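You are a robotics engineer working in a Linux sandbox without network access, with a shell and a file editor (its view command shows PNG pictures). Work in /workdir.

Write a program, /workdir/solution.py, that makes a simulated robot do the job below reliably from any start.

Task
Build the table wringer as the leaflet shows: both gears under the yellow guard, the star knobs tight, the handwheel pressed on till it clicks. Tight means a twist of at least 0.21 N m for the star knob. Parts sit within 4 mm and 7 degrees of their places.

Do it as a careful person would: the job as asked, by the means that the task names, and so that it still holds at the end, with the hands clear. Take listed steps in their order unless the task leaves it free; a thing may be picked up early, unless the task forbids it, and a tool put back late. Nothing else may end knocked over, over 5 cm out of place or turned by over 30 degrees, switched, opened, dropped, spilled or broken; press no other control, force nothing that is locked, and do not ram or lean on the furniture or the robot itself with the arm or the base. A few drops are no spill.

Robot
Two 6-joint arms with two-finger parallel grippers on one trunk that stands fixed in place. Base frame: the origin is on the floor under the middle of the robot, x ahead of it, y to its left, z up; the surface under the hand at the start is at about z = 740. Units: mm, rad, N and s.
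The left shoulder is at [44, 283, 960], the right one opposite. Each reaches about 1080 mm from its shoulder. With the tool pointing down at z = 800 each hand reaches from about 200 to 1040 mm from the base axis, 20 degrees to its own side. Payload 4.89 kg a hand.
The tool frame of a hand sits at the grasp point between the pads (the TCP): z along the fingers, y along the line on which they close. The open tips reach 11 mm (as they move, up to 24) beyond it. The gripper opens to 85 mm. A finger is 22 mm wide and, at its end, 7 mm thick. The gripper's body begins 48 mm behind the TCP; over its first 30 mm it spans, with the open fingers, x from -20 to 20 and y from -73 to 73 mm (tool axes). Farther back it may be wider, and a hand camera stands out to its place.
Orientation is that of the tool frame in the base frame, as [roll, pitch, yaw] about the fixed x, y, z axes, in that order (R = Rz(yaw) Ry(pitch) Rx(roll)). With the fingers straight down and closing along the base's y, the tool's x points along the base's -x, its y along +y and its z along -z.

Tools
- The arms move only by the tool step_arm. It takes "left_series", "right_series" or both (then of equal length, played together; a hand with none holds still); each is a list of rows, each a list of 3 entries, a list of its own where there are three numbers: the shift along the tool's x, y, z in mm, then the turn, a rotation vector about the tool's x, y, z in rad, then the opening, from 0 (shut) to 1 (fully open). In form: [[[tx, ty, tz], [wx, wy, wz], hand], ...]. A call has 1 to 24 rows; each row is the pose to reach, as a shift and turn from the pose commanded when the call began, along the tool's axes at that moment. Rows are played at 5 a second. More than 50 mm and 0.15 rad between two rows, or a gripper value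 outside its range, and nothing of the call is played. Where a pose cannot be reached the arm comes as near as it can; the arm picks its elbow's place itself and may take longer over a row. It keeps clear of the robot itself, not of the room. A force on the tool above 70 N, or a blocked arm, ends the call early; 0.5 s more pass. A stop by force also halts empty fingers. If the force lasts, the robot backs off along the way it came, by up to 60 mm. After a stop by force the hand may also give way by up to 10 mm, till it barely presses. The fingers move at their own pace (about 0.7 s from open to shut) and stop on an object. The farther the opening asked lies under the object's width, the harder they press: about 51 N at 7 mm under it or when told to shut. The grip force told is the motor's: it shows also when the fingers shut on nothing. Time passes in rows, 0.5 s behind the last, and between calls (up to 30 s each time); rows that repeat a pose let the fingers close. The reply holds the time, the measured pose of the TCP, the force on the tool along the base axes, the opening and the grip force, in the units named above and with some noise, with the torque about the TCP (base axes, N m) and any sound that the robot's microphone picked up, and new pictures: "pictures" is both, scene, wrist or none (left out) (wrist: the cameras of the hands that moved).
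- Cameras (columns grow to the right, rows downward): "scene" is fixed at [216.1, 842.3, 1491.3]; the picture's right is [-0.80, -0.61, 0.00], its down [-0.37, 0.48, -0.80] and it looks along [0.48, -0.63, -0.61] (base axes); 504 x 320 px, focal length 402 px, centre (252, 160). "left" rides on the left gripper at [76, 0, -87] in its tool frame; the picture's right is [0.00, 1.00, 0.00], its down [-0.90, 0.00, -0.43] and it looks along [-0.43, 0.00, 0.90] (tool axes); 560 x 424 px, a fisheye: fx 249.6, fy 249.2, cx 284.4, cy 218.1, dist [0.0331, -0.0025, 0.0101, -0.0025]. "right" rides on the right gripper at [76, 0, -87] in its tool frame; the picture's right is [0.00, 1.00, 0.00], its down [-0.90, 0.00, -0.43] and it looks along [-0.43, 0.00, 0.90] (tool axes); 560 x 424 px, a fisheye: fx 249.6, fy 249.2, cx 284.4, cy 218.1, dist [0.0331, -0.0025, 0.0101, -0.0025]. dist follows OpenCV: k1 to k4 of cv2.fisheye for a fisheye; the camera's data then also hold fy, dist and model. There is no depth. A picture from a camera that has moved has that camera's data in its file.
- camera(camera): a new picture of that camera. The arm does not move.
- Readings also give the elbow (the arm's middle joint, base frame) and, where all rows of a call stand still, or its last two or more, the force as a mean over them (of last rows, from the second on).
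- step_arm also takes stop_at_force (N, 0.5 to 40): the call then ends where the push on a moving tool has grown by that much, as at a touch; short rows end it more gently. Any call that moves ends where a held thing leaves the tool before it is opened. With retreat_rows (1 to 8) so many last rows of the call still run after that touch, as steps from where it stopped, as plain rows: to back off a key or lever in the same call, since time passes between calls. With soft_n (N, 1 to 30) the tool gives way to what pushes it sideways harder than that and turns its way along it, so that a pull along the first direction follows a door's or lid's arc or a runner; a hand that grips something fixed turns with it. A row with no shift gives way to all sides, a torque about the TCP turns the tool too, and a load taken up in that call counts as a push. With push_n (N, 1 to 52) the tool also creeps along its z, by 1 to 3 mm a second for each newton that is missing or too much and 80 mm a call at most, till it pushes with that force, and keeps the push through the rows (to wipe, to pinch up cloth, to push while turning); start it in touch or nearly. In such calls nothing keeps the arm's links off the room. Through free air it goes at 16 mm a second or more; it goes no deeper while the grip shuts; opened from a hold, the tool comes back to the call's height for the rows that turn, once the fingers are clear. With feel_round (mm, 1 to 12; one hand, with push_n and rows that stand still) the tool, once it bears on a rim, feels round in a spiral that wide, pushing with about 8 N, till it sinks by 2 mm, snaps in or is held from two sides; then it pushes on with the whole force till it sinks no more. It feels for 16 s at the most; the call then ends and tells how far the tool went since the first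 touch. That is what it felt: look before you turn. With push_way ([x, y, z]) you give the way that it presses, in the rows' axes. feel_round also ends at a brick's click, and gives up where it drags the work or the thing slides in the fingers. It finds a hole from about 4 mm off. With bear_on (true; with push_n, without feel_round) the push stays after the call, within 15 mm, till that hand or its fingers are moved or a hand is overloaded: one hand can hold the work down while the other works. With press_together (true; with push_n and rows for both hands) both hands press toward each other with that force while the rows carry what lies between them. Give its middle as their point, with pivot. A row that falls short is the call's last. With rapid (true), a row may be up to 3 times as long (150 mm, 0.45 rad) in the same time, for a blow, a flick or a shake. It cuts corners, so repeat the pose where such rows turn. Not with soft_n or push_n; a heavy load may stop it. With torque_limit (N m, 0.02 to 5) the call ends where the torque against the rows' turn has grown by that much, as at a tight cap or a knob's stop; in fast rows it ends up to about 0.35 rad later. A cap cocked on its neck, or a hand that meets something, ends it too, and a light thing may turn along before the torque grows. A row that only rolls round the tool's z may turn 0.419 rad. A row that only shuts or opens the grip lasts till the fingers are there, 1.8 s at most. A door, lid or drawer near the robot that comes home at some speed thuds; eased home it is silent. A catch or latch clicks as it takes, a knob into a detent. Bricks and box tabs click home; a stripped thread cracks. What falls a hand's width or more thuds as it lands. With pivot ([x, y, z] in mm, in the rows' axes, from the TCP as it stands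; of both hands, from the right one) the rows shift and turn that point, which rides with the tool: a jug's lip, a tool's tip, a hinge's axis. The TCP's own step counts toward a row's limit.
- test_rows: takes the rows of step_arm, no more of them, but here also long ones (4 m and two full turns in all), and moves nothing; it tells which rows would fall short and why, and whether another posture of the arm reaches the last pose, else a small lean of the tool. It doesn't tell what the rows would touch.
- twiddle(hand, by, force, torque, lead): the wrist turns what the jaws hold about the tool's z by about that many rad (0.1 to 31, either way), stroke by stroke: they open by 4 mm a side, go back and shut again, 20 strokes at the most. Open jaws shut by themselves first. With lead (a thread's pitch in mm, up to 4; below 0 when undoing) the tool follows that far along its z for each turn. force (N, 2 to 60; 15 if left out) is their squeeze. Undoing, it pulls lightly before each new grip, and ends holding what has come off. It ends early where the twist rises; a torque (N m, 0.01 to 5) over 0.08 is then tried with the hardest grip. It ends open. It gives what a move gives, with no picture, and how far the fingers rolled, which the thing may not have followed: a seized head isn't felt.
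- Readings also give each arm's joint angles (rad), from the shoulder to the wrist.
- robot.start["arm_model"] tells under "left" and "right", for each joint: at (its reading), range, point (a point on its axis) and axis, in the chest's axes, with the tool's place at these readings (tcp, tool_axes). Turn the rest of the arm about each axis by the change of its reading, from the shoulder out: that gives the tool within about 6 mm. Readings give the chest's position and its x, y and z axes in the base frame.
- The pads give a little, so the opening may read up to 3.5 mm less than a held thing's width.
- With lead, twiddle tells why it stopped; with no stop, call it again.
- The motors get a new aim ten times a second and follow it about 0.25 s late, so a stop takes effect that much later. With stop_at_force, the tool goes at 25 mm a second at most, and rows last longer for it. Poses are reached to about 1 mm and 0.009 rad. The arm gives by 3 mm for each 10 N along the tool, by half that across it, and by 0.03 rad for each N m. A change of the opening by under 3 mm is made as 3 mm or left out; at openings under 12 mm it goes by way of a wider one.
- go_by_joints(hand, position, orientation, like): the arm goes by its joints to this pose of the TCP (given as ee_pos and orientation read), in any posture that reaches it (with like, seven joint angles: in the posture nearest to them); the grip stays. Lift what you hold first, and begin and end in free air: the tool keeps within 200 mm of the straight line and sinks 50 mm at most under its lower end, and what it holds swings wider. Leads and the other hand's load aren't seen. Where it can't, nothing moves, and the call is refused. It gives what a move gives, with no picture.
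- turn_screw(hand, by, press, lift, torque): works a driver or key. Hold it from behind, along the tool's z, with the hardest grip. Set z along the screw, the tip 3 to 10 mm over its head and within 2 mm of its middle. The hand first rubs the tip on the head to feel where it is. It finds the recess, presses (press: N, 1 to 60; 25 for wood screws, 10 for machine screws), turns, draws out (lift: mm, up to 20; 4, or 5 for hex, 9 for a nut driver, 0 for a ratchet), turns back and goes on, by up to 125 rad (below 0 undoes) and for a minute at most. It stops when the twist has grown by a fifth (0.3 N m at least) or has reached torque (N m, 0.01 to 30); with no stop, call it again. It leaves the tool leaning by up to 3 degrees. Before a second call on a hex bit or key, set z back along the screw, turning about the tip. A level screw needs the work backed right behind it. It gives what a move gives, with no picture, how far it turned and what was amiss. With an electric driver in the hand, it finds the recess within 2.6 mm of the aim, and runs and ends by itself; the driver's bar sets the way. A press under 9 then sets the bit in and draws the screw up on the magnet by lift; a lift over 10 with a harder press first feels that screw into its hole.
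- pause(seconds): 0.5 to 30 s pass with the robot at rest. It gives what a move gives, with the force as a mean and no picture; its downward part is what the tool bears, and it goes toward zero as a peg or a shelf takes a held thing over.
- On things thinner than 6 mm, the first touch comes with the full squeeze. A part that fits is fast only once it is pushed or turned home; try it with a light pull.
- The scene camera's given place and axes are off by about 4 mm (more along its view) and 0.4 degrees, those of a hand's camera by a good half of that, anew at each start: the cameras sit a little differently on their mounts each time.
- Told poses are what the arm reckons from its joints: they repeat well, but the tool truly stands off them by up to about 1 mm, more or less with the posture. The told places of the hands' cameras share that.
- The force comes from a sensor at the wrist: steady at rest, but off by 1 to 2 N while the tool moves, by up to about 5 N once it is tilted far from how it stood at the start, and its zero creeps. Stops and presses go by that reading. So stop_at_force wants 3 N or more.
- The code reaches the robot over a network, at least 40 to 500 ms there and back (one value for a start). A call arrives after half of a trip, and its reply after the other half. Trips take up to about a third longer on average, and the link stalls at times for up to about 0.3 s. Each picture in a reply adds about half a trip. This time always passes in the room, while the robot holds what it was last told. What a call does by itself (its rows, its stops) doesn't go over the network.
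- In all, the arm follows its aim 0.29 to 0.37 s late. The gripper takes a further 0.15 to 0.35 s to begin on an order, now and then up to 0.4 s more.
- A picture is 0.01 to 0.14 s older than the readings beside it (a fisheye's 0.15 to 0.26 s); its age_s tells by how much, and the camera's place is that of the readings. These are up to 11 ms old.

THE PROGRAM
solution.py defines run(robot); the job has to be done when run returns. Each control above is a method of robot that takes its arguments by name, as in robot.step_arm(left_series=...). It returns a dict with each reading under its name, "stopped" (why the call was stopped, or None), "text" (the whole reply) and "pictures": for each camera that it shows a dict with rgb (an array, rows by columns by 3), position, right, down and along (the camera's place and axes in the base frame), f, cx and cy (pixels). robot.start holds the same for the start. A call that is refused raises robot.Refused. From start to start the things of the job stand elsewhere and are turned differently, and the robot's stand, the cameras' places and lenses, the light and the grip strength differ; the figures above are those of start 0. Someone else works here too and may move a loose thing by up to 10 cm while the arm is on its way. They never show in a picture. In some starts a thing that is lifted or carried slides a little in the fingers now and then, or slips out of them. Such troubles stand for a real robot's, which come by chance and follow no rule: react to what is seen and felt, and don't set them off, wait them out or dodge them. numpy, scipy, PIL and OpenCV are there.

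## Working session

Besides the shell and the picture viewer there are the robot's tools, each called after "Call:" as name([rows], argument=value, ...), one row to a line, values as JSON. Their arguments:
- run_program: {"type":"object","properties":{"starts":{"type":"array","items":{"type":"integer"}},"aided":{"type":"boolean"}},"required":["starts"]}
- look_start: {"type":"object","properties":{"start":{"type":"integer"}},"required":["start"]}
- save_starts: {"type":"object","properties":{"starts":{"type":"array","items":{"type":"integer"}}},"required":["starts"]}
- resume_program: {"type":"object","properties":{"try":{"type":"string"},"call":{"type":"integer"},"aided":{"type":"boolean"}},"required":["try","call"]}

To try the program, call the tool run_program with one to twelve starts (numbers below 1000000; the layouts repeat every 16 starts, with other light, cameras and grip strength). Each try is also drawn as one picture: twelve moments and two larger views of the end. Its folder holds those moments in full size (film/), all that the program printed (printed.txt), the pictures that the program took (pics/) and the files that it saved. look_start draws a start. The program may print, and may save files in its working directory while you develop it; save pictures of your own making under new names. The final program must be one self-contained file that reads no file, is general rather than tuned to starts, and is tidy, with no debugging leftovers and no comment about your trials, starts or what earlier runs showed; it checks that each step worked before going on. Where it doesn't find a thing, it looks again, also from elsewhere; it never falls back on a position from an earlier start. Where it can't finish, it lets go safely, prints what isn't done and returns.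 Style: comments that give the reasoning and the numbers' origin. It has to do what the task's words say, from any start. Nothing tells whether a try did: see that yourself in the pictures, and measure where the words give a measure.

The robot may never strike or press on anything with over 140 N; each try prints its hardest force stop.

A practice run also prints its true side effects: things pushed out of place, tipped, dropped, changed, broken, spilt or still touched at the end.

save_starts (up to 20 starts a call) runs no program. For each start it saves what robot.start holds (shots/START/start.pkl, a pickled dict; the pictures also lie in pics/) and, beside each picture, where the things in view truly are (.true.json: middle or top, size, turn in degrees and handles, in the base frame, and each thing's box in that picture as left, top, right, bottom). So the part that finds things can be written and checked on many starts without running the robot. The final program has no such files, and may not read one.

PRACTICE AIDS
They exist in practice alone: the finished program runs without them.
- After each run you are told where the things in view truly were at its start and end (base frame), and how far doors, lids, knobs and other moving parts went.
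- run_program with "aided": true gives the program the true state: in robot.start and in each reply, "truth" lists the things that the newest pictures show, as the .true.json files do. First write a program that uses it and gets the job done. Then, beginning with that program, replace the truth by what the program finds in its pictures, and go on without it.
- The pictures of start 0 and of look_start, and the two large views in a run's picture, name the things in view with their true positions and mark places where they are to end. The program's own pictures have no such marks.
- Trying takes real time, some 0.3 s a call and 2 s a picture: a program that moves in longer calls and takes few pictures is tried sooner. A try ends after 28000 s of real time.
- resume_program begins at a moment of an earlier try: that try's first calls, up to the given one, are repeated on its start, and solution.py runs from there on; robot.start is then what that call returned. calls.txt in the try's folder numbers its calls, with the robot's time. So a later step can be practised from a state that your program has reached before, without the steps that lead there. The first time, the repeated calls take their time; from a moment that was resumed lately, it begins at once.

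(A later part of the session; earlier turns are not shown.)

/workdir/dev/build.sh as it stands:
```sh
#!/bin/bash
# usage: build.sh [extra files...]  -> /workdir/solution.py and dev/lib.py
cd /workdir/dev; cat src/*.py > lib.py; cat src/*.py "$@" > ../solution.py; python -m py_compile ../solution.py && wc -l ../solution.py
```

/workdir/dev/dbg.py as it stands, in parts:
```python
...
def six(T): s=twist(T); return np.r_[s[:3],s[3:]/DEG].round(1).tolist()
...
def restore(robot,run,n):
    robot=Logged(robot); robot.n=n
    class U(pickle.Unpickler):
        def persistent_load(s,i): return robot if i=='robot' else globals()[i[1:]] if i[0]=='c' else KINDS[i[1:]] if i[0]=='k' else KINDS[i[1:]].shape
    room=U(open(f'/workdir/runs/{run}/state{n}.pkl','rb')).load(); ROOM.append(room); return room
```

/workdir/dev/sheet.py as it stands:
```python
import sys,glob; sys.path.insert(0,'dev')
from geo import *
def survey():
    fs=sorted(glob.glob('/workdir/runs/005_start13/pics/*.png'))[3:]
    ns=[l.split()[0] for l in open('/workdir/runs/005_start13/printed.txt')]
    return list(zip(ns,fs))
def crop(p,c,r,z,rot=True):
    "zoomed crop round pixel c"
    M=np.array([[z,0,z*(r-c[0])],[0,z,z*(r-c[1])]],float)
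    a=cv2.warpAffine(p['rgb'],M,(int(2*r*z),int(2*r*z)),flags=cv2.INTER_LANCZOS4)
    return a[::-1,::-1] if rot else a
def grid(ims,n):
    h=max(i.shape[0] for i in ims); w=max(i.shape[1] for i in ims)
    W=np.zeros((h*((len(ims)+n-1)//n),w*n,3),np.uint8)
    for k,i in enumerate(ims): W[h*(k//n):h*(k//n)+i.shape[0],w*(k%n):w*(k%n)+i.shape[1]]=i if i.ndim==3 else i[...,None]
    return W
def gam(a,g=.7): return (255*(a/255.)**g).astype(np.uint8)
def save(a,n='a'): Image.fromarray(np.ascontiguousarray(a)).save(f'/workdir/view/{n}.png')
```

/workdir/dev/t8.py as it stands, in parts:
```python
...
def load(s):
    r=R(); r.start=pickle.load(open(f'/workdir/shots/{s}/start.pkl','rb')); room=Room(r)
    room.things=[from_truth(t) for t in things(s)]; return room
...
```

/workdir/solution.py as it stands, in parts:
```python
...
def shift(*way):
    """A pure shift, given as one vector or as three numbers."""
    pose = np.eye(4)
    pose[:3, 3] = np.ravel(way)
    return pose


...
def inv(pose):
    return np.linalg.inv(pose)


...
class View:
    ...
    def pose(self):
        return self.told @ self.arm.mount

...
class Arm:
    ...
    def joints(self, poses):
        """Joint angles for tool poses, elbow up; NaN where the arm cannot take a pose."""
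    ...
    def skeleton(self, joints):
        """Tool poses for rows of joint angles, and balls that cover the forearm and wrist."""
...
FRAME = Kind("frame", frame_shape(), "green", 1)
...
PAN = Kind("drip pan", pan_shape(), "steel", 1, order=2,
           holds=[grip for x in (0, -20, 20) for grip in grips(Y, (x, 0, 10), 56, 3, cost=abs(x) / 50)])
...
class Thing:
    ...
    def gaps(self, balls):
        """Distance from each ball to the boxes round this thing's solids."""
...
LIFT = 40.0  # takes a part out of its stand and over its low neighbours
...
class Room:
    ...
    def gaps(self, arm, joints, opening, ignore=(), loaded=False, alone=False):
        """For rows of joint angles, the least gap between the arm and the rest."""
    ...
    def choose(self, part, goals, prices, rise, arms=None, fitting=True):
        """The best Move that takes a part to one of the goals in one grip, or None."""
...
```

```bash
cd /workdir; cat dev/dbg.py dev/e2.py dev/t8.py dev/lay.py
```

```text
# ======================= development hooks (not part of the final program)
import pickle
NAMES={'black pressure block':BLACK,'drip pan':PAN,'star knob':KNOB,'red spring':SPRING,'yellow gear guard':GUARD,'blue roller':BLUE,'bronze bearing block':BRONZE,'top bar':BAR,'feed board':BOARD,'cream roller':CREAM,'wringer frame':FRAME}
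np.set_printoptions(precision=2,suppress=True,linewidth=200)
def from_truth(t):
    k=NAMES[t['name']]; yaw=t['yaw']*DEG-(np.pi/2 if 'roller' in t['name'] else 0)
    P=on_table(*t['centre'][:2],yaw,k.rest); return Part(k,P@shift(-k.shape.middle*[1,1,0]))
def six(T): s=twist(T); return np.r_[s[:3],s[3:]/DEG].round(1).tolist()
class Logged:
    def __init__(s,r): s.r=r; s.start=r.start; s.n=0; s.t=0; s.Refused=r.Refused; s.truth=r.start.get('truth'); s.log=open('trace.txt','w')
    def __getattr__(s,k):
        f=getattr(s.r,k)
        def g(**a):
            s.n+=1; o=f(**a); s.t=o.get('t',s.t); s.truth=o.get('truth',s.truth)
            sides=[x for x in('left','right') if x+'_series' in a or a.get('hand')==x]
            opt={x:(v if 'series' not in x else len(v)) for x,v in a.items()}
            s.log.write(f"{s.n} t={s.t} {k} {opt} "+' '.join(f"p={o[x+'_ee_pos']} f={o[x+'_contact_force']} m={o[x+'_moment']} o={o[x+'_opening']} g={o[x+'_gripper_force']}" for x in sides if x+'_ee_pos' in o)+f" stop={str(o.get('stopped'))[:130]} "+str({x:v for x,v in o.items() if not x.startswith(('left_','right_','left joints','right joints','chest','pictures','truth','text','stopped','taken')) and x!='t'})+'\n'); s.log.flush()
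            return o
        return g
VIEWLOG=[]
_look=Arm.look
def look(arm):
    v=_look(arm); v.call=arm.robot.n
    VIEWLOG.append(dict(call=v.call,side=arm.side,tool=v.tool,opening=v.opening,mount=arm.mount,load=arm.load.kind.name if arm.load else None,in_hand=arm.in_hand,things=[(t.kind.name,t.pose) for t in ROOM[0].things if isinstance(t,Part)] if ROOM else []))
    pickle.dump(VIEWLOG,open('views.pkl','wb')); return v
Arm.look=look
ROOM=[]

KINDS={k.name:k for k in list(NAMES.values())+[WHEEL]}
class _P(pickle.Pickler):
    def persistent_id(s,o):
        if isinstance(o,type) and globals().get(o.__name__) is o: return 'c'+o.__name__
        if isinstance(o,Kind): return 'k'+o.name
        if isinstance(o,Logged): return 'robot'
        for k in KINDS.values():
            if o is k.shape: return 's'+k.name
def checkpoint(room):
    for a in room.arms: a.reply=None
    with open(f'state{room.robot.n}.pkl','wb') as f: _P(f).dump(room)
    print('[checkpoint',room.robot.n,'t',room.robot.t,']')
def restore(robot,run,n):
    robot=Logged(robot); robot.n=n
    class U(pickle.Unpickler):
        def persistent_load(s,i): return robot if i=='robot' else globals()[i[1:]] if i[0]=='c' else KINDS[i[1:]] if i[0]=='k' else KINDS[i[1:]].shape
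    room=U(open(f'/workdir/runs/{run}/state{n}.pkl','rb')).load(); ROOM.append(room); return room
FLAT=[8,8,.7,.002,.002,.1]
def park(room,arm):
    goal=shift(560,-arm.sense*380,1040)@DOWN
    if norm(arm.aim[:3,3]-goal[:3,3])>30: room.travel(arm,goal)
def calibrate(room,arm,F):
    s=-arm.sense; c=F.middle
    p=np.array([min(c[0]-50,810),c[1]+s*140,965]); views=[]
    for lean,side,roll in[(15,0,-150),(15,0,-70),(15,0,0),(15,0,80),(35,0,0),(10,30,60)]:
        T=shift(p)@turn(-lean*DEG*Y)@turn(-s*side*DEG*X)@DOWN@turn(roll*s*DEG*Z)
        if arm.strain(T)<np.inf and room.route(arm,T) is not None:
            room.travel(arm,T); views.append(arm.look())
    sc=[t for t in room.things if t is not F]
    F.pose,f=fit(F.shape,F.pose,views,FLAT,(8,6,4,3),sc)
    F.pose,f=fit(F.shape,F.pose,views,[3,3,1,.002,.002,.02],(4,3,2,2,1.5,1.5),sc,mount=True)
    print(arm.side,len(views),'frame',six(F.pose),f,'mount',twist(arm.mount)*[1,1,1,200,200,200])
def take(room,arm,part,grip,start):
    tool=start@grip.pose
    park(room,room.other(arm))
    arm.asked=min(85,grip.opening); room.travel(arm,tool@shift(-Z*BACK_OFF))
    v=arm.look(); old=part.pose
    part.pose,f=fit(part.shape,old,[v],[3,3,.3,.001,.001,.05 if len(part.kind.copies)<24 or part.kind.rest else 0],(6,4,3,2,1.5),[t for t in room.things if t is not part])
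    print(' look',v.call,part.kind.name,'moved',six(inv(old)@part.pose),round(f,2))
    start=part.pose@inv(old)@start; tool=start@grip.pose
    arm.line(tool@shift(-Z*25)); ok=arm.line(tool,stop_at_force=10)
    off=twist(inv(tool)@arm.pose)
    arm.grip(grip.width-8)
    print(' grip',ok,'off',off[:3],off[3:]*1000,'open',arm.opening,arm.squeeze,'f',arm.force)
    off=twist(inv(tool)@arm.pose)*[1,0,1,0,1,0]
    arm.load,arm.in_hand=part,inv(grip.pose@untwist(off))
    arm.line(shift(Z*LIFT)@tool); print(' lifted f',arm.force,arm.opening,arm.reply['left_moment' if arm.side=='left' else 'right_moment'])
def sight(room,arm,F):
    v=arm.look(); old=F.pose; part=arm.load
    F.pose,f=fit(F.shape,old,[v],[2,2,.7,.001,.001,.01],(5,3,2,1.5),[t for t in room.things if t is not F])
    for t in room.things:
        if isinstance(t,Part) and t.seat is not None: t.pose=F.pose@t.seat
    p,g=fit(part.shape,part.pose,[v],[1,.3,1,.003,.02,.005],(5,3,2,1.5),axes=arm.pose@shift(Z*12))
    print(' sight',v.call,'frame',six(inv(old)@F.pose),round(f,2),'hand',six(inv(part.pose)@p),round(g,2))
    part.pose=p; arm.in_hand=inv(arm.pose)@p
def put(room,F,part,seat,rise,drops=(0,),force=10,arms=None,entry=None):
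    k=part.kind
    goals=np.array([F.pose@shift(Z*d)@seat@c for d in drops for c in k.copies]); pr=np.repeat(drops,len(k.copies))/40
    m=room.choose(part,goals,pr,rise,arms)
    if m is None:
        cost,arm,grip,start,goal=room.stopover(part,goals,pr,rise,arms); print('== relay',arm.side,cost,six(goal),six(grip.pose))
        take(room,arm,part,grip,start); T=goal@inv(arm.in_hand); room.travel(arm,shift(Z*LIFT)@T); arm.line(shift(Z*8)@T)
        arm.line(shift(-Z*2)@T,5,stop_at_force=5); print(' set',six(inv(goal)@part.pose),arm.force)
        arm.load=None; arm.grip(grip.width+PLAY); part.pose=goal; arm.line(arm.aim@shift(-Z*BACK_OFF))
        m=room.choose(part,goals,pr,rise,arms)
    cost,arm,grip,start,goal=m
    rel=inv(F.pose)@goal; T=goal@grip.pose; drop=rel[2,3]-seat[2,3]
    print('==',k.name,arm.side,round(cost,1),'lean',round(np.degrees(np.arccos(-T[2,2]))),'drop',drop,'call',room.robot.n)
    take(room,arm,part,grip,start)
    at=lambda h: F.pose@shift(Z*h)@rel@inv(arm.in_hand)
    room.travel(arm,at(rise-drop))
    sight(room,arm,F); arm.line(at(rise-drop-8))
    print(' above',six(inv(rel)@inv(F.pose)@part.pose),'f',arm.force)
    E=lambda:(shift(-seat[:3,3])@inv(F.pose)@part.pose)[:3,3]
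    off=lambda x,y,h: shift(F.pose[:3,:3]@[x,y,0])@at(h-drop)
    good=[]
    if entry:
        for x,y in [(d,0) for d in np.arange(-2.4,2.5,.8)]+[(0,d) for d in np.arange(-2.4,2.5,.8)]:
            arm.line(off(x,y,entry+3)); e0=E(); f0=arm.force
            ok=arm.line(off(x,y,entry-5),2,stop_at_force=4); e=E()
            print(f'  probe {x:.1f} {y:.1f} from',e0[:2],'to',e-[0,0,entry],ok,'f',(arm.force-f0)@F.pose[:3,:3])
            if e[2]<entry-3.5: good.append(e[:2]+.15*(arm.force-f0)@F.pose[:3,:2])
            arm.line(off(x,y,entry+3))
        sight(room,arm,F); arm.line(off(0,0,entry+3))
    ok=arm.line(at(-1.5 if not drop else 0),10,stop_at_force=force); e=E()
    print(' down',ok,e,'f',arm.force)
    if e[2]>drop+4:
        arm.play([arm.aim]*2,push_n=8,feel_round=4,push_way=(arm.aim[:3,:3].T@-Z).tolist()); arm.aim=arm.pose
        print(' feel',E(),arm.force,arm.reply['text'][:600])
    arm.load=None; arm.grip(grip.width+PLAY); print(' released',arm.reply['text'][-200:] if 'thud' in arm.reply['text'] else '')
    part.seat=shift(-Z*drop)@rel; part.pose=F.pose@part.seat
    arm.line(arm.aim@shift(-Z*BACK_OFF)); v=arm.look()
    p,g=fit(part.shape,part.pose,[v],[2,2,2,.01,.01,.01],(5,3,2,1.5),[t for t in room.things if t is not part])
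    print(' check',v.call,(inv(F.pose)@p)[:3,3],round(g,2))
    for t in room.robot.truth or []:
        if NAMES.get(t['name']) is k: print('   truth',carry(inv(F.pose),np.array(t['centre'])),t['tilt'],t['foot_top_z'])
    try: checkpoint(room)
    except Exception as e: print('no checkpoint',e)
def setup(robot):
    robot=Logged(robot); room=Room(robot); ROOM.append(room)
    T={(t['name'],tuple(t['centre'])):t for t in robot.truth}
    room.things=[from_truth(t) for t in T.values() if t['name'] in NAMES]
    get=lambda k:[p for p in room.things if getattr(p,'kind',0) is k and p.seat is None]
    W=Part(WHEEL,on_table(699,-267,-np.pi/2,53)); room.things.append(W)
    m=(get(CREAM)[0].pose+get(BLUE)[0].pose)/2
    room.things.append(Thing(Shape([box(span(8,s*58),span(58),(0,25)) for s in BOTH]),on_table(m[0,3],m[1,3],yaw_of(m))))
    return room,get
def run(robot):
    room=restore(robot,'010_start13',69); get=lambda k:[p for p in room.things if getattr(p,'kind',0) is k and p.seat is None]; F=get(FRAME)[0]
    put(room,F,get(PAN)[0],shift(0,0,13),95)
    put(room,F,get(CREAM)[0],shift(0,0,64),135,force=15,entry=150+6-64)
    put(room,F,get(BLUE)[0],shift(0,0,100.5),100,force=15)
    for s in BOTH: put(room,F,get(BLACK)[0],shift(s*115,0,109),75,[0,3,5],entry=41 if s<0 else None)
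    for s in BOTH: put(room,F,get(SPRING)[0],shift(s*115,0,128),55,entry=9.5 if s<0 else None)
    put(room,F,get(GUARD)[0],shift(-141,0,36),105)
    put(room,F,get(BAR)[0],shift(0,0,150),45,entry=25)
from lib import *
import pickle,time
from lay import things
class R: pass
NAMES={'black pressure block':BLACK,'drip pan':PAN,'star knob':KNOB,'red spring':SPRING,'yellow gear guard':GUARD,'blue roller':BLUE,'bronze bearing block':BRONZE,'top bar':BAR,'feed board':BOARD,'cream roller':CREAM,'wringer frame':FRAME}
def from_truth(t):
    k=NAMES[t['name']]; yaw=t['yaw']*DEG-(np.pi/2 if 'roller' in t['name'] else 0)
    P=on_table(*t['centre'][:2],yaw,k.rest); return Part(k,P@shift(-k.shape.middle*[1,1,0]))
def load(s):
    r=R(); r.start=pickle.load(open(f'/workdir/shots/{s}/start.pkl','rb')); room=Room(r)
    room.things=[from_truth(t) for t in things(s)]; return room
if __name__=='__main__':
  for s in range(16):
    room=load(s); F=[t for t in room.things if t.kind is FRAME][0]
    steps=[(BRONZE,shift(-115,0,SILL),130),(BRONZE,shift(115,0,SILL),130),(PAN,shift(0,0,13),50),(CREAM,shift(0,0,64),140),(BLUE,shift(0,0,100.5),100),(BLACK,shift(-115,0,109),60),(BLACK,shift(115,0,109),60),(SPRING,shift(-115,0,128),40),(SPRING,shift(115,0,128),40),(GUARD,shift(-141,0,35),100),(BAR,shift(0,0,150),40)]
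    out=[]; t0=time.time()
    for k,seat,rise in steps:
        ps=[p for p in room.things if p.kind is k and p.seat is None]
        drops=[0,3,20,35,50,66] if k is BRONZE else [0,3]
        goals=np.array([F.pose@shift(Z*d)@seat@c for d in drops for c in k.copies]); pr=np.repeat(drops,len(k.copies))/40
        res=[(room.choose(p,goals,pr,rise),p) for p in ps]; ok=[x for x in res if x[0]]
        if ok:
            b,p=min(ok,key=lambda x:x[0][0]); T=b[4]@b[2].pose
            out.append(f"{k.name[:4]}:{b[1].side[0]}{b[0]:.1f}/{np.degrees(np.arccos(-T[2,2])):.0f}"+(f"d{b[4][2,3]-TABLE-SILL:.0f}" if k is BRONZE else ''))
        else: p=ps[0]; out.append(k.name[:4]+':---')
        p.seat=seat; p.pose=F.pose@seat
    print(s,F.pose[:2,3].round(),round(yaw_of(F.pose)/DEG),' '.join(out),f'{time.time()-t0:.0f}s',flush=True)
from sheet import *
def things(s):
    T={}
    for c in ['scene','left','right']:
        for t in json.load(open(f'/workdir/shots/{s}/pics/000_{c}.true.json'))['things']:
            T[(t['name'],tuple(t['centre']))]=t
    return [T[k] for k in sorted(T)]
if __name__=='__main__':
    ims=[];k=.35
    col={'frame':(60,140,90),'pan':(150,150,150),'bronze':(200,120,20),'black':(0,0,0),'spring':(255,0,0),'cream':(220,200,140),'blue':(40,90,220),'guard':(240,200,0),'bar':(0,110,50),'knob':(90,0,120),'board':(200,130,70)}
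    for s in range(16):
        im=np.full((250,480,3),255,np.uint8)
        P=lambda x,y:(int((750-y)*k),int((1200-x)*k))
        for x in range(500,1200,100): cv2.line(im,P(x,750),P(x,-650),(225,225,225))
        for y in range(-600,800,100): cv2.line(im,P(500,y),P(1200,y),(225,225,225) if y else (160,160,160))
        for t in things(s):
            c=next((v for n,v in col.items() if n in t['name']),(255,0,255))
            a=np.radians(t['yaw']); sx,sy=t['size'][:2]
            if 'roller' in t['name']: sx,sy=36,t['size'][2]
            if 'leaf' in t['name']: print(s,t)
            pts=[P(t['centre'][0]+u*sx/2*np.cos(a)-v*sy/2*np.sin(a),t['centre'][1]+u*sx/2*np.sin(a)+v*sy/2*np.cos(a)) for u,v in((1,1),(1,-1),(-1,-1),(-1,1))]
            cv2.fillPoly(im,[np.array(pts)],c)
        cv2.putText(im,str(s),(5,20),0,.6,(0,0,0),2); cv2.rectangle(im,(0,0),(479,249),(0,0,0))
        ims.append(im)
    save(grid(ims,4),'a')
    print({t['name'] for t in things(0)})
```

View /workdir/start0/pics/000_scene.png

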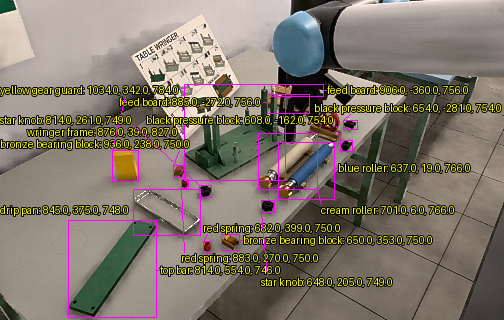

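```bash
cd /workdir; ls runs runs/011* runs/010*; cat runs/011*/printed.txt; cat dev/sheet.py; cd dev; python lay.py; ls ../view
```

```text
runs:
002_start5
003_start0
004_start13
005_start13
006_start13
007_start13
008_start13
009_start13
010_start13
011_start13

runs/010_start13:
calls.txt
film
film.png
pics
printed.txt
solution.py
state43.pkl
state69.pkl
trace.txt
views.pkl

runs/011_start13:
calls.txt
film
film.png
pics
printed.txt
solution.py
trace.txt
views.pkl
== drip pan left 2.7 lean 10 drop 0.0 call 69
 look 73 drip pan moved [-1.3, -0.5, 0.0, 0.0, -0.0, -0.2] 0.56
 grip True off [-1.37  0.05 -0.73] [ 3.9   1.46 -1.8 ] open 55.9 45.7 f [-0.4  0.   0.2]
 lifted f [ 0.   0.1 -1.6] 55.9 [0.01, -0.04, 0.02]
Traceback (most recent call last):
  File "solution.py", line 1009, in run
    put(room,F,get(PAN)[0],shift(0,0,13),95)
    ~~~^^^^^^^^^^^^^^^^^^^^^^^^^^^^^^^^^^^^^
  File "solution.py", line 970, in put
    room.travel(arm,at(rise-drop))
    ~~~~~~~~~~~^^^^^^^^^^^^^^^^^^^
  File "solution.py", line 793, in travel
    raise Trouble(f"no free way for the {arm.side} arm")
<run_path>.Trouble: no free way for the left arm
import sys,glob; sys.path.insert(0,'dev')
from geo import *
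def survey():
    fs=sorted(glob.glob('/workdir/runs/005_start13/pics/*.png'))[3:]
    ns=[l.split()[0] for l in open('/workdir/runs/005_start13/printed.txt')]
    return list(zip(ns,fs))
def crop(p,c,r,z,rot=True):
    "zoomed crop round pixel c"
    M=np.array([[z,0,z*(r-c[0])],[0,z,z*(r-c[1])]],float)
    a=cv2.warpAffine(p['rgb'],M,(int(2*r*z),int(2*r*z)),flags=cv2.INTER_LANCZOS4)
    return a[::-1,::-1] if rot else a
def grid(ims,n):
    h=max(i.shape[0] for i in ims); w=max(i.shape[1] for i in ims)
    W=np.zeros((h*((len(ims)+n-1)//n),w*n,3),np.uint8)
    for k,i in enumerate(ims): W[h*(k//n):h*(k//n)+i.shape[0],w*(k%n):w*(k%n)+i.shape[1]]=i if i.ndim==3 else i[...,None]
    return W
def gam(a,g=.7): return (255*(a/255.)**g).astype(np.uint8)
def save(a,n='a'): Image.fromarray(np.ascontiguousarray(a)).save(f'/workdir/view/{n}.png')
{'blue roller', 'top bar', 'black pressure block', 'feed board', 'red spring', 'yellow gear guard', 'cream roller', 'drip pan', 'bronze bearing block', 'wringer frame', 'star knob'}
a.png
b.png
c.png
l0a.png
l1a.png
l2a.png
lb.png
lc.png
```

View /workdir/view/a.png

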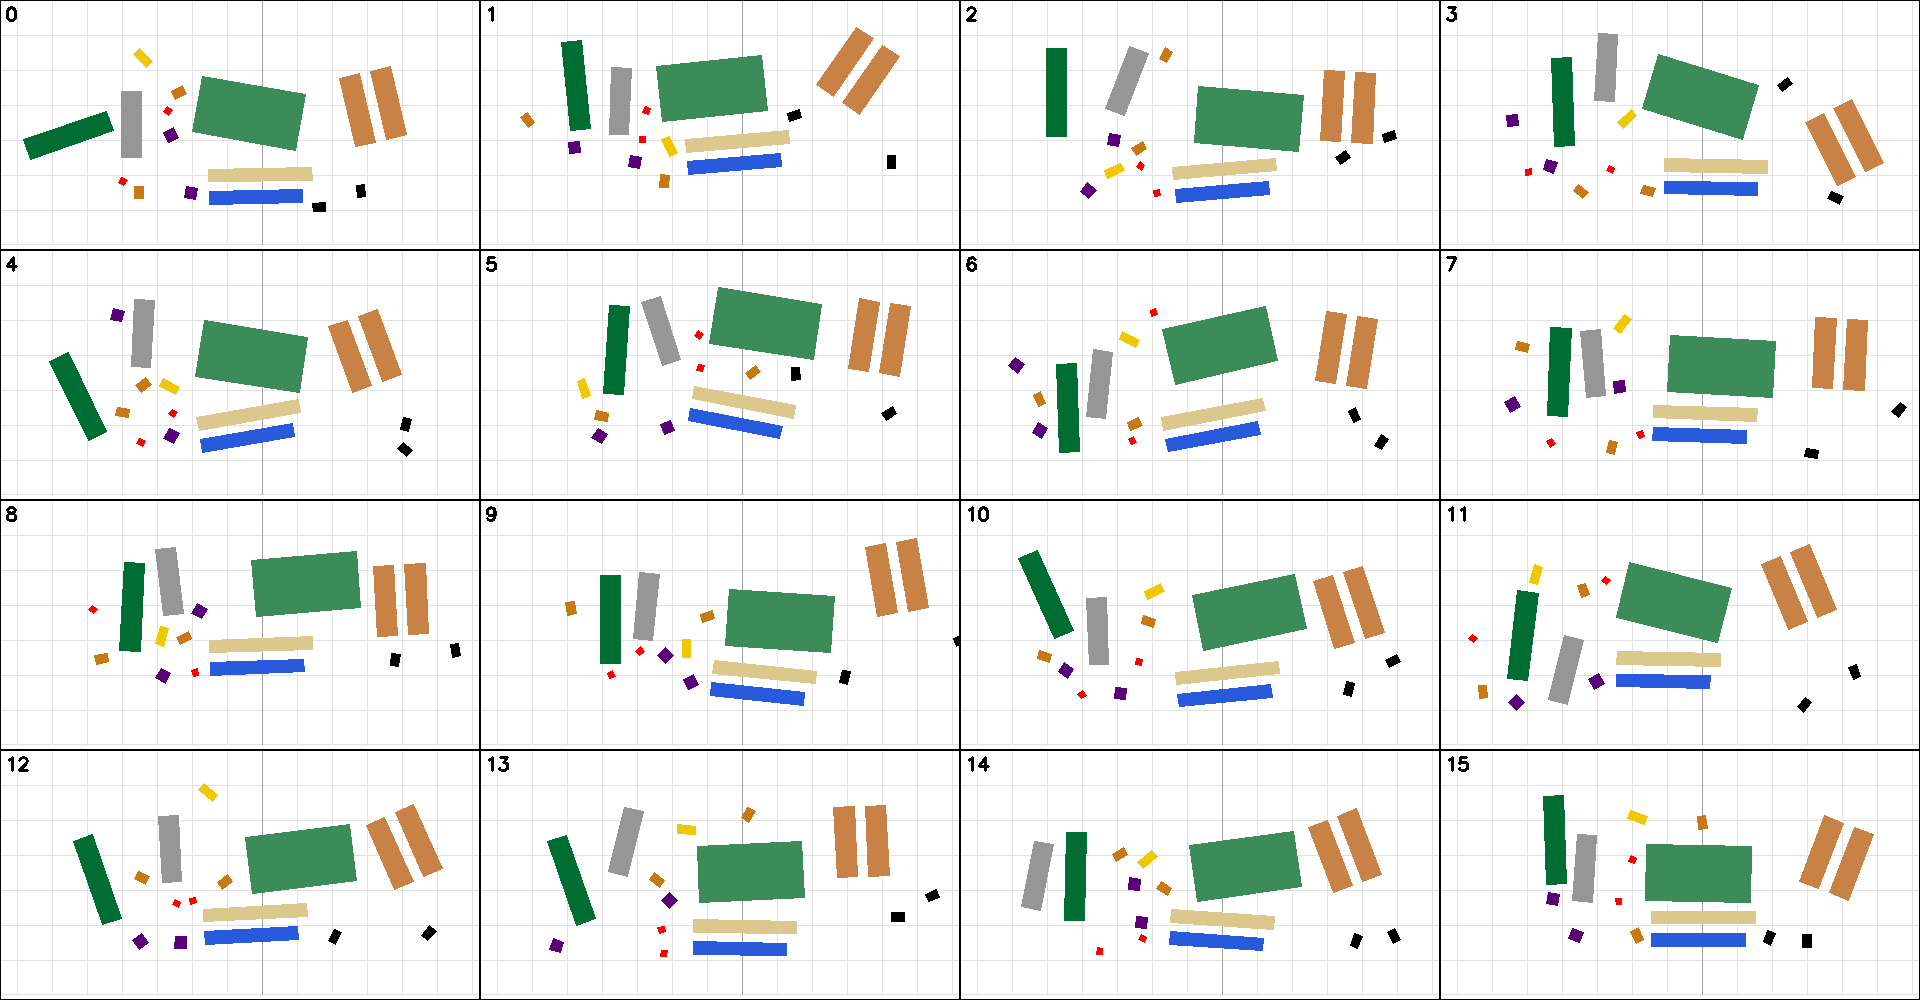

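```bash
cd /workdir/dev; ./build.sh dbg.py e2.py; cat > t10.py <<'E'
import sys,pickle; sys.path.insert(0,'/workdir')
from solution import *
import solution
class R: pass
r=R(); r.start=pickle.load(open('/workdir/shots/13/start.pkl','rb')); r.Refused=Exception
room=restore(r,'010_start13',69)
get=lambda k:[p for p in room.things if getattr(p,'kind',0) is k and p.seat is None]; F=get(FRAME)[0]
part=get(PAN)[0]; k=PAN; seat=shift(0,0,13); rise=95
goals=np.array([F.pose@seat@c for c in k.copies])
cost,arm,grip,start,goal=room.choose(part,goals,np.zeros(2),rise)
arm.aim=arm.pose=shift(Z*LIFT)@start@grip.pose; arm.load=part; arm.in_hand=inv(grip.pose); arm.opening=56; arm.asked=48
g=shift(Z*rise)@goal@grip.pose
ends=arm.joints(np.array([arm.aim,g])); print(ends, six(arm.aim), six(g))
print(room.gaps(arm,ends,56,loaded=True))
for l in [0,.05,.1,.17,.26,.38]:
    high=ends-np.outer([l,l],[0,1,0,1,0,0]); c=[ends[0],high[0],high[1],ends[1]]
    J=np.vstack([np.linspace(a,b,6) for a,b in zip(c,c[1:])])
    print(l,room.gaps(arm,J,56,loaded=True).round())
print(arm.skeleton(J)[0][:,:3,3])
E
python t10.py
```

```text
1015 ../solution.py
[[-0.07  1.04  0.92  2.13  1.52  2.83]
 [ 0.33  1.16  0.48  1.7   1.41  1.96]] [935.5, 333.6, 804.6, 176.8, -21.7, 15.5] [850.9, -36.6, 871.8, 125.2, -119.0, 11.1]
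[34.46 -5.01]
0 [ 34.  34.  34.  34.  34.  34.  34.   7. -16.  -8. -16.  -5.  -5.  -5.  -5.  -5.  -5.  -5.]
0.05 [ 34.  42.  49.  56.  64.  71.  71.   5.   5.  -4. -16.   1.   1.  -1.  -2.  -3.  -5.  -5.]
0.1 [ 34.  49.  64.  78.  92.  99.  99.  31.  25.   2.  -7. -13. -13.   3.   4.  -1.  -3.  -5.]
0.17 [ 34.  59.  84. 100. 108. 120. 120.  74.  27.  25.  38. -29. -29. -30. -14.   6.  -1.  -5.]
0.26 [ 34.  72. 100. 115. 137. 163. 163.  93.  74.  89.  33. -18. -18. -31. -27. -16.   1.  -5.]
0.38 [ 34.  90. 113. 146. 173. 197. 197. 155. 156. 134.  61.  -3.  -3. -13. -19. -28.   6.  -5.]
[[ 935.51  333.62  804.57]
 [ 928.38  333.12  859.69]
 [ 917.1   332.34  914.11]
 [ 901.74  331.27  967.51]
 [ 882.37  329.92 1019.59]
 [ 859.11  328.3  1070.04]
 [ 859.11  328.3  1070.04]
 [ 852.16  259.07 1086.62]
 [ 837.39  190.57 1103.12]
 [ 814.92  123.77 1119.44]
 [ 784.99   59.6  1135.48]
 [ 747.96   -1.04 1151.14]
 [ 747.96   -1.04 1151.14]
 [ 776.47  -10.89 1098.91]
 [ 801.15  -19.42 1044.55]
 [ 821.85  -26.57  988.36]
 [ 838.46  -32.31  930.66]
 [ 850.88  -36.6   871.8 ]]
```

```bash
cd /workdir/dev; sed -i 's/shift(0,0,13),95)/shift(0,0,13),175)/' e2.py; ./build.sh dbg.py e2.py; sed -i 's/rise=95/rise=175; room.right.pose=shift(560,-380,1040)@DOWN/' t10.py; echo 'print(room.route(arm,g) is not None)' >> t10.py; python t10.py | grep -v '^ \[' 
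```

```text
1015 ../solution.py
[[-0.07  1.04  0.92  2.13  1.52  2.83]
[34.46 18.06]
0 [ 34.  34.  34.  34.  34.  34.  34.   9.  -0.   2. -10.  18.  18.  18.  18.  18.  18.  18.]
0.05 [34. 42. 49. 56. 64. 71. 71. 17. 25. 12. 15. 44. 44. 37. 29. 29. 23. 18.]
0.1 [34. 49. 64. 78. 92. 99. 99. 47. 30. 25. 51. 82. 82. 67. 52. 37. 29. 18.]
0.17 [ 34.  59.  84. 100. 108. 120. 120.  79.  43.  73. 104. 134. 134. 109.  84.  58.  32.  18.]
0.26 [ 34.  72. 100. 115. 137. 163. 163. 105. 106. 138. 169. 199. 199. 162. 124.  85.  46.  18.]
0.38 [ 34.  90. 113. 146. 173. 197. 197. 170. 189. 220. 250. 254. 254. 229. 176. 121.  64.  18.]
[[ 935.51  333.62  804.57]
True
```

Call:
resume_program(try="010_start13", call=69, aided=true)

```text
start 13: the program ran to its end; ended at 624 s after 305 calls; force stops 0; side effects: none; picture: runs/012_start13/film.png
truly, at the start (base frame, mm): wringer frame middle [851.0, -24.0, 827.0], turned -87.0 degrees; drip pan middle [938.0, 333.0, 748.0], turned -14.0 degrees; bronze bearing block middle [829.0, 245.0, 750.0], turned 141.0 degrees; black pressure block middle [784.0, -543.0, 754.0], turned -157.0 degrees; red spring middle [687.0, 231.0, 750.0], turned -79.0 degrees; bronze bearing block middle [1015.0, -16.0, 750.0], turned -122.0 degrees; black pressure block middle [723.0, -444.0, 754.0], turned 1.0 degrees; red spring middle [619.0, 224.0, 750.0], turned -4.0 degrees; cream roller middle [695.0, -7.0, 766.0], turned -1.0 degrees; blue roller middle [632.0, 7.0, 766.0], turned -1.0 degrees; feed board middle [937.0, -295.0, 756.0], turned 3.0 degrees; feed board middle [941.0, -385.0, 756.0], turned 3.0 degrees; yellow gear guard middle [972.0, 160.0, 784.0], turned -6.0 degrees; top bar middle [828.0, 489.0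, 746.0], turned -161.0 degrees; star knob middle [769.0, 209.0, 749.0], turned 135.0 degrees; star knob middle [641.0, 531.0, 749.0], turned 71.0 degrees
truly, at the end (base frame, mm): wringer frame middle [851.0, -24.0, 827.0], turned -87.0 degrees; drip pan middle [851.0, -39.0, 762.0], turned -87.0 degrees; bronze bearing block middle [846.0, 75.0, 786.0], turned 93.0 degrees; black pressure block middle [846.0, 76.0, 863.0], turned -87.0 degrees; cream roller middle [852.0, -42.0, 806.0], turned 1.0 degrees; blue roller middle [852.0, -28.0, 841.0], turned -6.0 degrees; feed board middle [937.0, -295.0, 756.0], turned 3.0 degrees; feed board middle [941.0, -385.0, 756.0], turned 3.0 degrees; yellow gear guard middle [845.0, 102.0, 822.0], turned -87.0 degrees; top bar middle [852.0, -39.0, 896.0], turned 93.0 degrees; star knob middle [769.0, 209.0, 749.0], turned 135.0 degrees; star knob middle [641.0, 531.0, 749.0], turned 71.0 degrees; red handwheel middle [699.0, -280.0, 793.0], turned 179.0 degrees; roller rest middle [664.0, -5.0, 747.0], turned -90.0 degrees; wheel stand middle [697.0, -267.0, 752.0], turned -91.0 degrees; wringer leaflet middle [1164.0, 31.0, 873.0], turned -93.0 degrees
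3] 1 [871.0, 891.0]
[checkpoint 302 t 516.1 ]
== guard left 0.5 lean 20 drop 0.0 call 302
 look 305 guard moved [-1.3, -0.4, -0.2, -0.0, -0.0, 0.0] 0.8
 grip True off [0.09 0.19 0.27] [1.62 2.08 0.08] open 52.1 45.6 f [-0.1  0.   0.6]
 lifted f [ 0.   0.4 -0.6] 52.1 [-0.03, -0.05, 0.04]
 sight 311 frame [-0.3, 0.6, 0.7, 0.0, 0.0, -0.1] 0.68 hand [1.0, 0.0, -0.4, 0.0, -0.1, 0.0] 0.78
 above [-0.2, 0.6, 96.7, 0.1, -0.1, 0.3] f [0.2 0.8 0.5]
 down True [0.1  0.3  1.46] f [0.3 0.4 6.7]
 released 
 check 316 [-140.93    0.74   38.1 ] 0.99
   truth [-141.13    0.93   82.11] 0 [778.0, 867.0]
[checkpoint 316 t 542.7 ]
== top bar left 0.9 lean 20 drop 1.1368683772161603e-13 call 316
 look 318 top bar moved [1.0, 0.6, 0.4, -0.0, 0.0, -0.2] 0.87
 grip True off [0.14 0.53 0.7 ] [-1.71  0.17 -3.09] open 58.1 46.4 f [-0.5 -0.6  0.1]
 lifted f [-0.1 -0.7 -4.8] 58.1 [0.12, -0.06, 0.08]
 sight 325 frame [-0.0, 0.0, 0.0, 0.0, -0.0, -0.0] 0.0 hand [0.2, -0.0, -0.8, 0.0, 0.3, -0.1] 0.87
 above [0.1, 0.2, 36.2, -0.1, -0.1, -0.2] f [ 0.2  0.4 -3.6]
  probe -2.4 0.0 from [-2.61 -0.5 ] to [-2.49 -0.1   0.31] False f [-0.2   0.01 -0.5 ]
  probe -1.6 0.0 from [-1.86  0.37] to [-0.92  0.25 -5.58] True f [ 2.3  -0.12 -0.1 ]
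  probe -0.8 0.0 from [-0.45  0.49] to [-0.96  0.42 -4.69] True f [-0.14 -0.69  0.7 ]
  probe 0.0 0.0 from [-0.29 -0.22] to [-0.45  0.5  -5.19] True f [ 0.29 -0.12  0.9 ]
  probe 0.8 0.0 from [-0.06  0.37] to [ 0.53  0.14 -4.89] True f [ 0.19 -0.11  0.8 ]
  probe 1.6 0.0 from [0.85 0.52] to [ 0.8   0.69 -5.11] True f [-1.21 -0.24  1.1 ]
  probe 2.4 0.0 from [ 1.73 -0.03] to [ 1.93  0.21 -0.22] False f [-0.2  -0.09  2.9 ]
  probe 0.0 -2.4 from [-0.3  -2.22] to [ 0.14 -1.46 -0.49] False f [ 0.  -0.   1.1]
  probe 0.0 -1.6 from [-0.18 -1.38] to [ 0.13 -0.76 -3.31] False f [-0.06  0.8   0.  ]
  probe 0.0 -0.8 from [-0.36 -0.67] to [-0.76 -0.45 -4.91] True f [0.4  0.08 0.3 ]
  probe 0.0 0.0 from [-0.44 -0.27] to [-0.72  0.15 -5.1 ] True f [0.11 0.09 0.6 ]
  probe 0.0 0.8 from [-0.31  0.33] to [-0.38  1.02 -4.8 ] True f [-0.75 -0.96  1.2 ]
  probe 0.0 1.6 from [0.09 2.16] to [-0.46  1.83 -1.08] False f [ 0.35 -1.02  0.8 ]
  probe 0.0 2.4 from [-0.26  2.08] to [-0.02  2.87 -0.22] False f [0.01 0.2  2.3 ]
 sight 369 frame [-0.0, 0.0, 0.0, 0.0, -0.0, -0.0] 0.0 hand [0.6, 0.3, 0.5, 0.0, 0.3, 0.0] 0.82
 down True [-0.01  0.22  0.64] f [-0.5  0.6 -1.4]
 released 
 check 374 [ -1.35   0.1  151.3 ] 0.79
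   truth [  0.08   0.33 156.03] 0 [890.0, 903.0]
[checkpoint 374 t 623.8 ]
```

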